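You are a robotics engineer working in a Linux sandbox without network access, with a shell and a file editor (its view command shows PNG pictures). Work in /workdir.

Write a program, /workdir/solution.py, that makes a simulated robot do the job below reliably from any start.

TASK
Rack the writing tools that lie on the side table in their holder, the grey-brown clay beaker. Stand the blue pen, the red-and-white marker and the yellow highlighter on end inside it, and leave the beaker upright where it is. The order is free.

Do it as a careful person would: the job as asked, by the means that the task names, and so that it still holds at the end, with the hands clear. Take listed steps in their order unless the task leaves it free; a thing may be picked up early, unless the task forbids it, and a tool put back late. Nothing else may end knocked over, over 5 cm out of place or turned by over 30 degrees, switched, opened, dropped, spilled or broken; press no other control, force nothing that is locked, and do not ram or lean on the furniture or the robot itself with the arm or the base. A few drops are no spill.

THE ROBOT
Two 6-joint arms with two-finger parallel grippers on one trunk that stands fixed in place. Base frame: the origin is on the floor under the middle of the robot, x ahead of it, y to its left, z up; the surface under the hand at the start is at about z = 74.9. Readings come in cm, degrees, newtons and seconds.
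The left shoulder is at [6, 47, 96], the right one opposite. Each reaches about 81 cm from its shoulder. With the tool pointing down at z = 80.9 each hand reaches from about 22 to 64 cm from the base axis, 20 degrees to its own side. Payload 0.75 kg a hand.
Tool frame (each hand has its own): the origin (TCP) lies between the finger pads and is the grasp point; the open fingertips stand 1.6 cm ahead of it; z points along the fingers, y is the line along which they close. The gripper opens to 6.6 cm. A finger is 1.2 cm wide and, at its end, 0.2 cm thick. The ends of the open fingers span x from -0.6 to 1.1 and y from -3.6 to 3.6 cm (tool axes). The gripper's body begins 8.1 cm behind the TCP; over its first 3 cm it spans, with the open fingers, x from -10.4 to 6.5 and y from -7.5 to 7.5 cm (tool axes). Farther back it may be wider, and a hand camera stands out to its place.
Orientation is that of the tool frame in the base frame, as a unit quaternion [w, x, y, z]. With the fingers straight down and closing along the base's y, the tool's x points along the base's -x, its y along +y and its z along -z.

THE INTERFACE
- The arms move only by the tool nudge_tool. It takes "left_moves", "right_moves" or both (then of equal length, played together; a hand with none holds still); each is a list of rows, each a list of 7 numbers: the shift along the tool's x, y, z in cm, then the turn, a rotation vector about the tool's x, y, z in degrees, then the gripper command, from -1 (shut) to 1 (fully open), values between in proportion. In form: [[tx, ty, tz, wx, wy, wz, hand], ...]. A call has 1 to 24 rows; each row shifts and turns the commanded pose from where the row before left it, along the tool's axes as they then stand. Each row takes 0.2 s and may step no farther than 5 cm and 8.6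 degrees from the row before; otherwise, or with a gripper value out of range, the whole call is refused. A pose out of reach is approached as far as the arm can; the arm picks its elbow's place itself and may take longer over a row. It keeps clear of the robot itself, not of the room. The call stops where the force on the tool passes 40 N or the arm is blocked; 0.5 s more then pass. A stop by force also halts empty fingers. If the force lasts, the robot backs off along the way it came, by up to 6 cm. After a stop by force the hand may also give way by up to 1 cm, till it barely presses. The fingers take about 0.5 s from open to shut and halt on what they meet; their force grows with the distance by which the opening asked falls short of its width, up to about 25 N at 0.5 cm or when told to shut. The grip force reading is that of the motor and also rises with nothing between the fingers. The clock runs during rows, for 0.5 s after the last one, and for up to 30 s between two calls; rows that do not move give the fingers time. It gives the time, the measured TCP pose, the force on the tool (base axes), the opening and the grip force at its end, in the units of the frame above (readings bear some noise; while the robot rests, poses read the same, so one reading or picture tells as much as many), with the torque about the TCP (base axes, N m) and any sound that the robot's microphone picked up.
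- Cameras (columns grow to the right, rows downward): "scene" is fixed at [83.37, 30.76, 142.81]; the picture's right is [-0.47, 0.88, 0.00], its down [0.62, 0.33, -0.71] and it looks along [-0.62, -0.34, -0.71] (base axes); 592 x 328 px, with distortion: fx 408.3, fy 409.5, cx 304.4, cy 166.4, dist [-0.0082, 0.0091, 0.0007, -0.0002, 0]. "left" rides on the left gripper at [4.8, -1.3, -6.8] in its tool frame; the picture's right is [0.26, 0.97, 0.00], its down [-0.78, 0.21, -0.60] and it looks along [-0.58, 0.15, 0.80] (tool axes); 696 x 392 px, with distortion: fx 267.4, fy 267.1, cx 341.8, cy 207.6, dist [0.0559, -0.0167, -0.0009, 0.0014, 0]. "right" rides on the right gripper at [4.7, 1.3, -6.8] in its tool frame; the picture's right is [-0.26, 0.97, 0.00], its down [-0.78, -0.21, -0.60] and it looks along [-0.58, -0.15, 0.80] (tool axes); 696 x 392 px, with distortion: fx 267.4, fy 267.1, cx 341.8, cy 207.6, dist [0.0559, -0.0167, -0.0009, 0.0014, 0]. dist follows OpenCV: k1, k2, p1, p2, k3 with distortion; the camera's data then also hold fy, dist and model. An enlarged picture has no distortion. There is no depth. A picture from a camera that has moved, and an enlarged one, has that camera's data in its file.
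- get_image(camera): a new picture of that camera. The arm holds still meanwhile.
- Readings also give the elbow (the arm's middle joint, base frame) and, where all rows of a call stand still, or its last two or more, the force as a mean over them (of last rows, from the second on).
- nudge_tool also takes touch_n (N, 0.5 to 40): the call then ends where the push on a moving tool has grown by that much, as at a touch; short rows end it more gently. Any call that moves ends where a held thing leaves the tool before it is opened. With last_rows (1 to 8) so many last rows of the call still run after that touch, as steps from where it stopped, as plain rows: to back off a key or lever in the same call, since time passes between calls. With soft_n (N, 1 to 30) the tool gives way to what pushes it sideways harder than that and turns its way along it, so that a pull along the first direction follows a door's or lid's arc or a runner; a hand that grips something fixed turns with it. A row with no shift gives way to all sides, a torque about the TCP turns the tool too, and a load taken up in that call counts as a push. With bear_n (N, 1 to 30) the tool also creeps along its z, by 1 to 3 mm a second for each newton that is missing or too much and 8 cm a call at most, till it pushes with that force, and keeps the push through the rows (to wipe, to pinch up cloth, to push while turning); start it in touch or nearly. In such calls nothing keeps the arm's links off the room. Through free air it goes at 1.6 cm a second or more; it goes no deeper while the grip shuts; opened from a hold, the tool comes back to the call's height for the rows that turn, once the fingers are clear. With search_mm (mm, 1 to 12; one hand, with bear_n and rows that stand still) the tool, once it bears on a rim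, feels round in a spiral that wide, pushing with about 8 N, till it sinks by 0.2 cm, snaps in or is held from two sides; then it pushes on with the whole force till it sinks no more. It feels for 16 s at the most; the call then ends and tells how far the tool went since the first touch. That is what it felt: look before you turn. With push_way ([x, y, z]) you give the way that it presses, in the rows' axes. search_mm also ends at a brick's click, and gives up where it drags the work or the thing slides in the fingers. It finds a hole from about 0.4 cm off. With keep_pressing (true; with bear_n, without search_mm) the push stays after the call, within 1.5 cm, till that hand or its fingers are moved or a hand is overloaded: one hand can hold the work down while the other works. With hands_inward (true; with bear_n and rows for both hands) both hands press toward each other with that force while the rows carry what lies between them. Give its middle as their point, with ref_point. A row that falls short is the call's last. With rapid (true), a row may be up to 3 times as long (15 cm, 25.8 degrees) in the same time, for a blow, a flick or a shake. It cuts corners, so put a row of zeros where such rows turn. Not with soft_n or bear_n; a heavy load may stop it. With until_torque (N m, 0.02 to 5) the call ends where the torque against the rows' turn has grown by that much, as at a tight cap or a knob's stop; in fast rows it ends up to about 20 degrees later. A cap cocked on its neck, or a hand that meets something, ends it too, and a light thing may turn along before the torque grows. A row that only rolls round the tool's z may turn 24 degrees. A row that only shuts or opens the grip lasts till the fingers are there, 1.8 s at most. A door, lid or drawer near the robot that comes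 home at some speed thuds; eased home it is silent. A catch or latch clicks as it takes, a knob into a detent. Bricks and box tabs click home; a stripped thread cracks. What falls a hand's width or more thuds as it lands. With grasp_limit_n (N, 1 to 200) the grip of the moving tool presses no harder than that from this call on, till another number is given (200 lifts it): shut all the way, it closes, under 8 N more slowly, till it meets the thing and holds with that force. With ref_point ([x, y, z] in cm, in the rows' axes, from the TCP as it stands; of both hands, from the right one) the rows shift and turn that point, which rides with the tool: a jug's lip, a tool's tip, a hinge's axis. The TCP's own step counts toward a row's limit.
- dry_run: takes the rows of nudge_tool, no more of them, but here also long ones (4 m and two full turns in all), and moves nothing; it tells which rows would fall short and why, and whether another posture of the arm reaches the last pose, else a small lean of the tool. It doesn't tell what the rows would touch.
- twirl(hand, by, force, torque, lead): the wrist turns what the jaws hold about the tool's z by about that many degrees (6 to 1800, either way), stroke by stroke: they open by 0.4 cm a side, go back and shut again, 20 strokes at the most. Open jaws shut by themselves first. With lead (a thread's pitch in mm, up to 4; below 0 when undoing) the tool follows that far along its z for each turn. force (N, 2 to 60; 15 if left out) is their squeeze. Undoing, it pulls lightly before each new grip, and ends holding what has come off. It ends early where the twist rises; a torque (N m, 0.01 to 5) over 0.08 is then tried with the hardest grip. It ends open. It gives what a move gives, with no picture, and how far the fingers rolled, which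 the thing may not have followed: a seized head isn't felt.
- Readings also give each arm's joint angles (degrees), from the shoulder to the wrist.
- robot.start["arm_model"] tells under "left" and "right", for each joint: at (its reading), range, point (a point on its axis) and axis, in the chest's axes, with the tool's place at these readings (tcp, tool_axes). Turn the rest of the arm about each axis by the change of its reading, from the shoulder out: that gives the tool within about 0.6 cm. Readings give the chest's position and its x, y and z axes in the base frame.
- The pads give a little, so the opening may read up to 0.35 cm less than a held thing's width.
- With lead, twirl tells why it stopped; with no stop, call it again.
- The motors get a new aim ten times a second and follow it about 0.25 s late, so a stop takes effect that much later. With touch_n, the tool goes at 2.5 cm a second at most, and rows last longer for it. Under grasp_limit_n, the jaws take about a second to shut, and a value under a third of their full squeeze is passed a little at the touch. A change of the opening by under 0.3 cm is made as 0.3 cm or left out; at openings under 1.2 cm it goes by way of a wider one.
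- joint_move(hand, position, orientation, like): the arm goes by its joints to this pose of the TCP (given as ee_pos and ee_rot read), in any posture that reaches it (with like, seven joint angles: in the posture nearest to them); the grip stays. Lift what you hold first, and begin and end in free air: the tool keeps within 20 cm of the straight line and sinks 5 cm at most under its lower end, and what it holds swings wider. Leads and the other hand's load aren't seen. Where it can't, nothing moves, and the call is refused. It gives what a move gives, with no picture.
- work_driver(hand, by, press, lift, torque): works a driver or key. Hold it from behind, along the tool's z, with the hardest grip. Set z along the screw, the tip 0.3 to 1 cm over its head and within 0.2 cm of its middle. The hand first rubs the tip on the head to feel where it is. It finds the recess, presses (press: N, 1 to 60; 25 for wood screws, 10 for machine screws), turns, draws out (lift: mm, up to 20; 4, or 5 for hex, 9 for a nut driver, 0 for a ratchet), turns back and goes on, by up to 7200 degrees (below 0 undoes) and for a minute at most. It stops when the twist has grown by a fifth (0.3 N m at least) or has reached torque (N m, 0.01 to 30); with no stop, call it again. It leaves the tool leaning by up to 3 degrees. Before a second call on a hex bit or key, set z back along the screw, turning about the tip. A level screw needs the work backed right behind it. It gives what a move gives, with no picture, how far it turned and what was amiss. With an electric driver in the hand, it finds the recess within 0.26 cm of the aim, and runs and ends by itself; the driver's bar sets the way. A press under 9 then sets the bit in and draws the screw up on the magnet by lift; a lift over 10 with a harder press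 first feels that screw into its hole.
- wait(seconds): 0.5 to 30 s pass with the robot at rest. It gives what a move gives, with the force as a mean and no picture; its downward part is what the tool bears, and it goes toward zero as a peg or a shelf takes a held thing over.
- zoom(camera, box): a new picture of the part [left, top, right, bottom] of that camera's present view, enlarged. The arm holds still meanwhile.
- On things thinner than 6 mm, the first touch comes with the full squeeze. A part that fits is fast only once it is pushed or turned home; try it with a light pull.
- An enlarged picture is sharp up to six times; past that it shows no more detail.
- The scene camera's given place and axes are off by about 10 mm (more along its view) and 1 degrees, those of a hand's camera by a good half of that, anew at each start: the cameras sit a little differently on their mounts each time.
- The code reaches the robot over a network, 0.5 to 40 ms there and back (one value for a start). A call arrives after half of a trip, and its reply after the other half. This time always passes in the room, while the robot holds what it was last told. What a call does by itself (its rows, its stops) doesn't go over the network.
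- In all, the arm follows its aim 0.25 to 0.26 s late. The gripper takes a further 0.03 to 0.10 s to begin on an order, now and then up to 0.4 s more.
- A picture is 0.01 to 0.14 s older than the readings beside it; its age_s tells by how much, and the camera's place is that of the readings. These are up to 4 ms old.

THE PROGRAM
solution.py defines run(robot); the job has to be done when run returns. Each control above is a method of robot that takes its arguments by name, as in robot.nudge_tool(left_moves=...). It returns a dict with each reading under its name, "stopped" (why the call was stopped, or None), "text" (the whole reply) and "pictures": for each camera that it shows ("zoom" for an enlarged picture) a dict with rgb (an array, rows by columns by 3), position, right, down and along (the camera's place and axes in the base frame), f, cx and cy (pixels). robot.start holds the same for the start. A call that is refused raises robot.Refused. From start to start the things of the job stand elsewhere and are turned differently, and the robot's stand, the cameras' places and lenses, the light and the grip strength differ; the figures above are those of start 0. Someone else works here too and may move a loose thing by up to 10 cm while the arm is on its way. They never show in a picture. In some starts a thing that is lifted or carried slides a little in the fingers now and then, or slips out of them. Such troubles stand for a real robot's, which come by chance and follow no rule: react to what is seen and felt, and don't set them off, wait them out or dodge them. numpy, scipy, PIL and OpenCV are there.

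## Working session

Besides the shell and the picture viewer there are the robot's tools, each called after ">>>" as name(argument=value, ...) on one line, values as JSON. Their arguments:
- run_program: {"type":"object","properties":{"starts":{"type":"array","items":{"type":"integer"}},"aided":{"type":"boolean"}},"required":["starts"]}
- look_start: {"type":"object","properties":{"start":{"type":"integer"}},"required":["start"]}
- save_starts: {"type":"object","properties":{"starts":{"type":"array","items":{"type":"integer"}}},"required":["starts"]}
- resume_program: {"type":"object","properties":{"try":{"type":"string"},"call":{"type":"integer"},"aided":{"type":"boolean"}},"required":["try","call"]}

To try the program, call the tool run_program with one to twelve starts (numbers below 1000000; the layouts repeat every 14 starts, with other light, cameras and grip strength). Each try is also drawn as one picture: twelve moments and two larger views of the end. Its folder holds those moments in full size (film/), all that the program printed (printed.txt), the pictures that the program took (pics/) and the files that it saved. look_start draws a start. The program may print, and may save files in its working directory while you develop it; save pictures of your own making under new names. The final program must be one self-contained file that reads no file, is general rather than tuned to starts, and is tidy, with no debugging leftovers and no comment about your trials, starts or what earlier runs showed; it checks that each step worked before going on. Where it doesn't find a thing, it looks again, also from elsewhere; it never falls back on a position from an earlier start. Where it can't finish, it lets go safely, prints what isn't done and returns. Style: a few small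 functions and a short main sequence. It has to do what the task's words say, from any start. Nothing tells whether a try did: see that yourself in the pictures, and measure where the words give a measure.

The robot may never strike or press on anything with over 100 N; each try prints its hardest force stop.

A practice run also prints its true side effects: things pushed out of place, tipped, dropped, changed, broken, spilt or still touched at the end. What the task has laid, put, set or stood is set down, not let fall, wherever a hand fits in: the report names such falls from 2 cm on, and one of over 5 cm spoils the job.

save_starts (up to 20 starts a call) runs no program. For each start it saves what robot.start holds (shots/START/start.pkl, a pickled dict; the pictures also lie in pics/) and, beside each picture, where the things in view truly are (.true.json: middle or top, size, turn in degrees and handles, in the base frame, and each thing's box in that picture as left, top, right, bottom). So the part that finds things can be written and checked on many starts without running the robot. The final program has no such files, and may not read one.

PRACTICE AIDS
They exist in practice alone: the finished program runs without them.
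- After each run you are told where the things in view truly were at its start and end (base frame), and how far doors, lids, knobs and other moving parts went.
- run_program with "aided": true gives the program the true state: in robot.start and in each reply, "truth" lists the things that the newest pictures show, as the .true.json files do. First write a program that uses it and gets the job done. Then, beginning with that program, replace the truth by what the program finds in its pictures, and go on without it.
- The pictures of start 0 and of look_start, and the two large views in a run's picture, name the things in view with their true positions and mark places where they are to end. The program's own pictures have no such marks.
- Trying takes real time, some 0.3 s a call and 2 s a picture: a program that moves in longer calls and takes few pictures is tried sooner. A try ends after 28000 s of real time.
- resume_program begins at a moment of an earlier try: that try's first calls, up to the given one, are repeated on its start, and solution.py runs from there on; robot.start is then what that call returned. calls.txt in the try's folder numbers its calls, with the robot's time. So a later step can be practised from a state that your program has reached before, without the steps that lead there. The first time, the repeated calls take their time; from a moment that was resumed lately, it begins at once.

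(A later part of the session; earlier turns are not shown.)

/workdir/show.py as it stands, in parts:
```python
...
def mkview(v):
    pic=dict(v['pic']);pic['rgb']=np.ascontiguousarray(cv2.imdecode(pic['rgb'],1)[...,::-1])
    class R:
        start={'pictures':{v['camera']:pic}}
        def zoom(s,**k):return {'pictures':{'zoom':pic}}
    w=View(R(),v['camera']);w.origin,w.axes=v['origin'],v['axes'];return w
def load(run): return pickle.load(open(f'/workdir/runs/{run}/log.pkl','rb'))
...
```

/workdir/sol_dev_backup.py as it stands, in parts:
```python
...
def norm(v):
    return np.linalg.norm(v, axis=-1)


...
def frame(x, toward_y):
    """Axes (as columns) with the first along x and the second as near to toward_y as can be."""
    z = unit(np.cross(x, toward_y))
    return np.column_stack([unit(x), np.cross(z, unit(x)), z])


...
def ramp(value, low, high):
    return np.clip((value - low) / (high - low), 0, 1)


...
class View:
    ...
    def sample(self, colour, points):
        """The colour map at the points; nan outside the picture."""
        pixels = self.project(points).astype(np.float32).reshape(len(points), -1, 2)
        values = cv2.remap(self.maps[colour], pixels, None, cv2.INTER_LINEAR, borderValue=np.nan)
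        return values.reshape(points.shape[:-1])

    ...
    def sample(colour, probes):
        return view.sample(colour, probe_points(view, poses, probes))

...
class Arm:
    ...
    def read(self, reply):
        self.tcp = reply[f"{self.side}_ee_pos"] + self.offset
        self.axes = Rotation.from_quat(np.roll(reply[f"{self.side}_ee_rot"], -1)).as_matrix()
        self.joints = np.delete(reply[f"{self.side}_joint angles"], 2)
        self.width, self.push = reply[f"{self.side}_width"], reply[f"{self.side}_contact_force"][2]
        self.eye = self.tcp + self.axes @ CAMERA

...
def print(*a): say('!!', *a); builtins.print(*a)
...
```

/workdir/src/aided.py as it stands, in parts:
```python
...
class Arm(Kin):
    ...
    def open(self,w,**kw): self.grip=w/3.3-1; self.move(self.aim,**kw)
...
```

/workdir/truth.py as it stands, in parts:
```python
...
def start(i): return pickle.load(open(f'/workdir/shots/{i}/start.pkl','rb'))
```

View /workdir/pics/b.png

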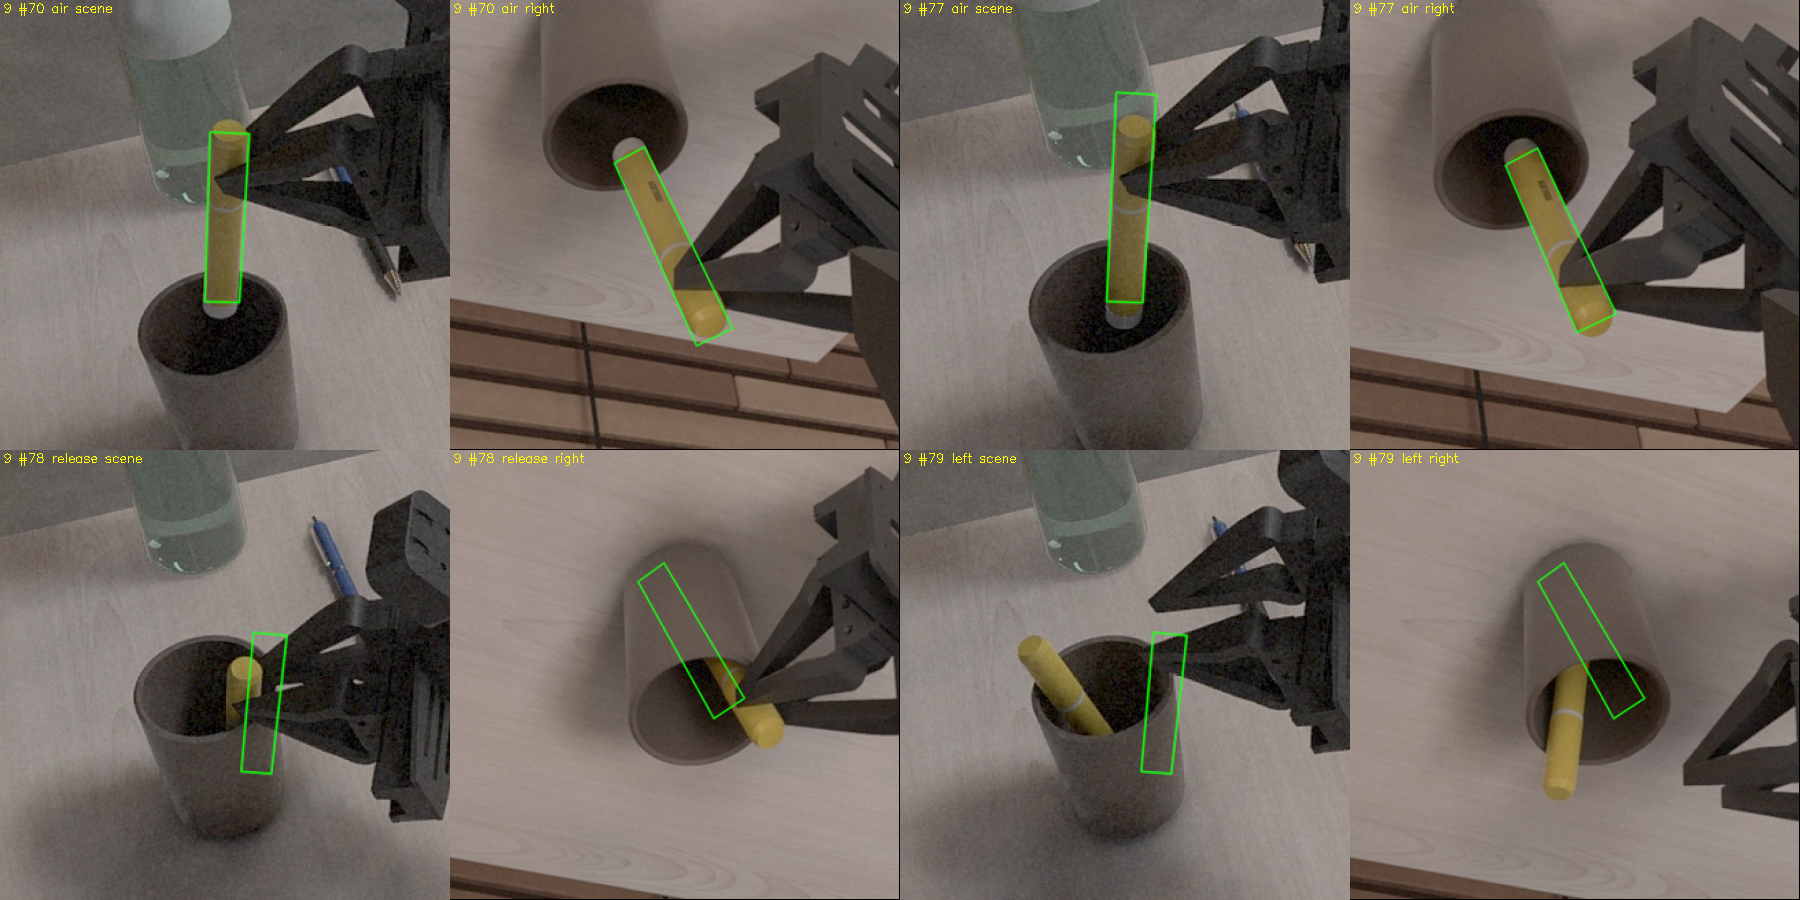

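View /workdir/pics/a.png

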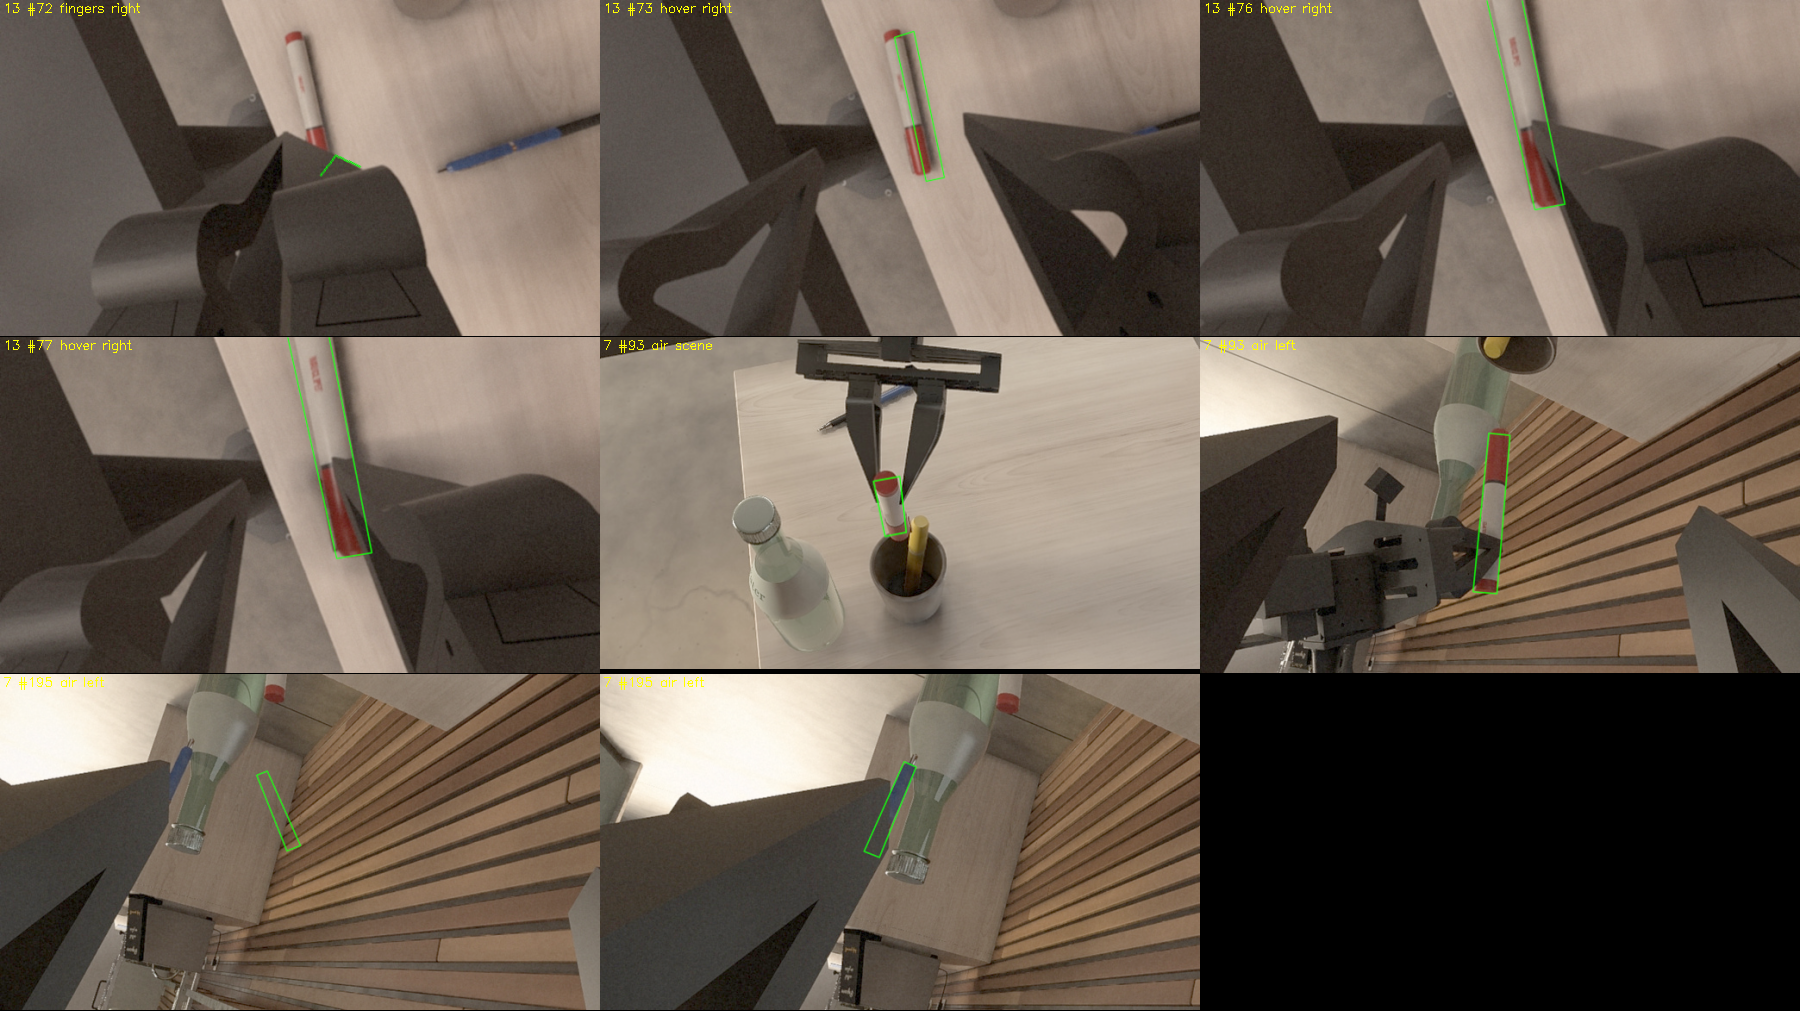

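```bash
cd /workdir && cat > t13.py <<'EOF'
exec(open('show.py').read().split("if __name__")[0])
import itertools
TOOL={'left':(np.array([4.8,-1.3,-6.8]),np.array([[0.26,0.97,0],[-0.78,0.21,-0.60],[-0.58,0.15,0.80]])),'right':(np.array([4.7,1.3,-6.8]),np.array([[-0.26,0.97,0],[-0.78,-0.21,-0.60],[-0.58,-0.15,0.80]]))}
def mounts(s):
    st=pickle.load(open(f'shots/{s}/start.pkl','rb'));o={}
    for side in TOOL:
        R=Rotation.from_quat(np.roll(st[side+'_ee_rot'],-1)).as_matrix();p=st['pictures'][side]
        o[side]=((np.array(p['position'])-st[side+'_ee_pos'])@R,np.array([p['right'],p['down'],p['along']])@R)
    return o
def co(shut,opened,tcp,axes,mode):
    tip = np.array([0.65, 0, 1.6])
    edges = tcp + np.vstack(np.linspace([tip, tip], tip + [[0.3, -0.68, -1.5], [0.3, 0.68, -1.5]], 16)) @ axes.T
    _, aside, inward = frame(tcp + axes @ tip - shut.origin, axes[:, 1]).T
    steps = np.arange(-1.8, 1.8, 0.05)
    shifts = np.array([a * aside + b * inward for a in steps for b in steps])
    d=opened.maps["light"] - shut.maps["light"]
    shut.maps["finger"] = ramp(d, 0.1, 0.4) if mode==0 else ramp(d,0.08,0.25)
    c = sum(np.sign(depth) * shut.sample("finger", shifts[:, None] + edges + depth * inward) / 2 for depth in (-0.15, -0.04, 0.04, 0.15))
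    score=c.mean(1) if mode<2 else c.reshape(len(c),-1,2).mean(1).min(1)
    i=np.nanargmax(score); far=norm(shifts-shifts[i])>0.4
    return f"{score[i]:.2f}/{np.nanmax(score[far]):.2f} {(shifts[i]@axes).round(1)+0}"
for run in sorted(glob.glob('runs/011_*')):
    L=load(run[5:]);m=mounts(run.split('start')[1]);n=0
    for i,e in enumerate(L):
        if e['tag']=='fingers' and n<5:
            n+=1
            a,b=mkview(e['views'][0]),mkview(L[i+1]['views'][0]);p,A=m[a.camera]
            axes=a.axes.T@A;tcp=a.origin-axes@p
            print(run[9:],i,a.camera,*[co(a,b,tcp,axes,k).ljust(30) for k in range(3)])
EOF
python3 t13.py
```

```text
start0 20 left 0.94/0.60 [-0.1 -0.3  0. ]     0.95/0.60 [-0.1 -0.3  0. ]     0.94/0.29 [-0.1 -0.3  0. ]    
start0 72 left 0.91/0.77 [-0.1 -0.3  0. ]     0.95/0.77 [-0.1 -0.3  0. ]     0.92/0.54 [-0.1 -0.3  0. ]    
start0 125 right 0.71/0.61 [0.  0.2 0.1]        0.81/0.58 [0.1 0.2 0.1]        0.72/0.29 [0.1 0.2 0.1]       
start0 156 right 0.75/0.63 [0.  0.2 0.1]        0.77/0.62 [0.1 0.2 0.1]        0.67/0.32 [0.  0.3 0.1]       
start10 20 left 0.96/0.60 [0.2 0.6 0. ]        0.98/0.60 [0.2 0.6 0. ]        0.98/0.34 [0.2 0.6 0. ]       
start10 72 left 0.95/0.61 [0.2 0.6 0. ]        0.97/0.58 [0.2 0.6 0. ]        0.97/0.33 [0.2 0.6 0. ]       
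start10 125 left 0.78/0.60 [0.2 0.6 0. ]        0.78/0.59 [0.2 0.6 0. ]        0.61/0.34 [0.2 0.6 0. ]       
start10 207 right 0.94/0.62 [ 0.4 -0.2  0.2]     0.92/0.62 [ 0.4 -0.2  0.2]     0.91/0.38 [ 0.4 -0.2  0.2]    
start11 20 left 0.94/0.63 [-0.2  0.1 -0.1]     0.93/0.61 [-0.2  0.1 -0.1]     0.91/0.27 [-0.2  0.1 -0.1]    
start11 72 left 0.90/0.56 [-0.2  0.1 -0.1]     0.89/0.56 [-0.2  0.1 -0.1]     0.88/0.26 [-0.2  0.1 -0.1]    
start11 175 left 0.92/0.63 [-0.2  0.1 -0.1]     0.93/0.59 [-0.2  0.1 -0.1]     0.93/0.27 [-0.2  0.1 -0.1]    
start11 203 left 0.92/0.65 [-0.2  0.1 -0.1]     0.93/0.61 [-0.2  0.1 -0.1]     0.91/0.28 [-0.2  0.1 -0.1]    
start11 231 right 0.89/0.59 [ 0.1 -0.2  0. ]     0.90/0.59 [ 0.1 -0.2  0. ]     0.83/0.32 [ 0.1 -0.2  0. ]    
start12 20 left 0.98/0.61 [0.1 0.1 0.1]        0.97/0.60 [0.1 0.1 0.1]        0.97/0.31 [0.1 0.1 0.1]       
start12 110 right 0.71/0.54 [-0.5 -0.2 -0.3]     0.71/0.54 [-0.5 -0.2 -0.3]     0.48/0.33 [-0.5 -0.1 -0.3]    
start12 177 right 0.90/0.59 [-0.2 -0.4 -0.2]     0.94/0.59 [-0.2 -0.4 -0.2]     0.93/0.30 [-0.2 -0.4 -0.2]    
start13 20 left 0.93/0.65 [0.8 0.6 0.3]        0.91/0.65 [0.8 0.6 0.3]        0.90/0.48 [0.8 0.6 0.3]       
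start13 72 right 0.66/0.63 [-1.1  1.5 -0.3]     0.64/0.61 [ 0.3 -0.2  0.1]     0.38/0.37 [-1.1  1.6 -0.3]    
start13 99 right 0.66/0.64 [ 0.3 -0.2  0.1]     0.69/0.61 [ 0.3 -0.2  0.1]     0.47/0.34 [ 0.3 -0.2  0.1]    
start13 152 right 0.96/0.60 [ 0.3 -0.2  0.1]     0.95/0.60 [ 0.3 -0.2  0.1]     0.93/0.35 [ 0.3 -0.2  0.1]    
start2 20 left 0.88/0.59 [0.2 1.  0. ]        0.89/0.59 [0.3 1.  0. ]        0.87/0.35 [0.3 1.  0. ]       
start2 72 right 0.86/0.67 [ 0.2 -0.4  0.1]     0.88/0.66 [ 0.2 -0.4  0.1]     0.80/0.37 [ 0.2 -0.4  0.1]    
start2 132 right 0.94/0.63 [ 0.2 -0.3  0.1]     0.95/0.64 [ 0.2 -0.3  0.1]     0.94/0.36 [ 0.2 -0.3  0.1]    
start3 16 left 0.90/0.55 [-0.3  0.2 -0.2]     0.83/0.53 [-0.3  0.2 -0.2]     0.76/0.25 [-0.3  0.2 -0.2]    
start3 75 left 0.92/0.57 [-0.3  0.2 -0.2]     0.94/0.58 [-0.3  0.2 -0.2]     0.92/0.26 [-0.3  0.2 -0.2]    
start3 128 left 0.90/0.57 [-0.3  0.2 -0.2]     0.93/0.57 [-0.3  0.2 -0.2]     0.90/0.26 [-0.3  0.2 -0.2]    
start3 156 left 0.90/0.57 [-0.3  0.2 -0.2]     0.93/0.57 [-0.3  0.2 -0.2]     0.90/0.26 [-0.3  0.2 -0.2]    
start3 182 left 0.91/0.57 [-0.3  0.2 -0.2]     0.94/0.57 [-0.3  0.2 -0.2]     0.91/0.26 [-0.3  0.2 -0.2]    
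start5 20 left 0.98/0.60 [ 0.3 -0.5  0.2]     0.97/0.60 [ 0.3 -0.5  0.2]     0.95/0.32 [ 0.3 -0.5  0.2]    
start5 49 left 0.99/0.60 [ 0.3 -0.5  0.2]     0.99/0.60 [ 0.3 -0.5  0.2]     0.99/0.32 [ 0.3 -0.5  0.2]    
start5 108 left 0.98/0.58 [ 0.3 -0.5  0.2]     0.97/0.59 [ 0.3 -0.5  0.2]     0.95/0.31 [ 0.3 -0.5  0.2]    
start5 161 right 0.72/0.70 [0.1 1.  0.2]        0.71/0.69 [0.2 0.9 0.2]        0.52/0.51 [0.7 0.  0.3]       
start6 20 left 0.96/0.59 [0.2 0.1 0.1]        0.97/0.59 [0.2 0.1 0.1]        0.96/0.31 [0.2 0.1 0.1]       
start6 72 left 0.90/0.59 [0.2 0.1 0.1]        0.89/0.59 [0.2 0.1 0.1]        0.83/0.32 [0.2 0.1 0.1]       
start6 125 left 0.86/0.59 [0.2 0.1 0.1]        0.88/0.59 [0.2 0.1 0.1]        0.81/0.31 [0.2 0.1 0.1]       
start7 20 right 0.95/0.60 [ 0.1 -0.4  0. ]     0.95/0.60 [ 0.1 -0.3  0. ]     0.91/0.33 [ 0.1 -0.3  0. ]    
start7 79 right 0.93/0.59 [ 0.1 -0.3  0. ]     0.94/0.59 [ 0.1 -0.3  0. ]     0.92/0.33 [ 0.1 -0.3  0. ]    
start7 179 right 0.92/0.62 [ 0.1 -0.4  0. ]     0.90/0.65 [ 0.1 -0.3  0. ]     0.86/0.40 [ 0.1 -0.3  0. ]    
start8 20 left 0.94/0.64 [0.6 0.3 0.3]        0.91/0.64 [0.6 0.3 0.3]        0.85/0.43 [0.7 0.3 0.3]       
start8 49 left 0.90/0.63 [0.6 0.3 0.3]        0.94/0.63 [0.7 0.3 0.3]        0.90/0.42 [0.7 0.3 0.3]       
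start8 101 left 0.72/0.62 [0.6 0.3 0.3]        0.71/0.64 [0.6 0.3 0.3]        0.49/0.28 [0.7 0.2 0.3]       
start8 152 right 0.91/0.59 [ 0.  -0.2  0. ]     0.94/0.60 [ 0.  -0.2  0. ]     0.94/0.31 [ 0.  -0.2  0. ]    
start8 178 right 0.91/0.59 [ 0.  -0.2  0. ]     0.94/0.60 [ 0.  -0.2  0. ]     0.94/0.32 [ 0.  -0.2  0. ]    
start9 20 left 0.94/0.59 [0.2 0.3 0.1]        0.97/0.59 [0.2 0.3 0.1]        0.96/0.32 [0.2 0.3 0.1]       
start9 101 right 0.95/0.59 [-0.1 -0.1 -0.1]     0.94/0.60 [-0.1 -0.1 -0.1]     0.91/0.29 [-0.1 -0.1 -0.1]    
start9 204 right 0.84/0.59 [-0.1 -0.1 -0.1]     0.74/0.58 [-0.1 -0.1 -0.1]     0.73/0.28 [-0.1 -0.1 -0.1]    
```

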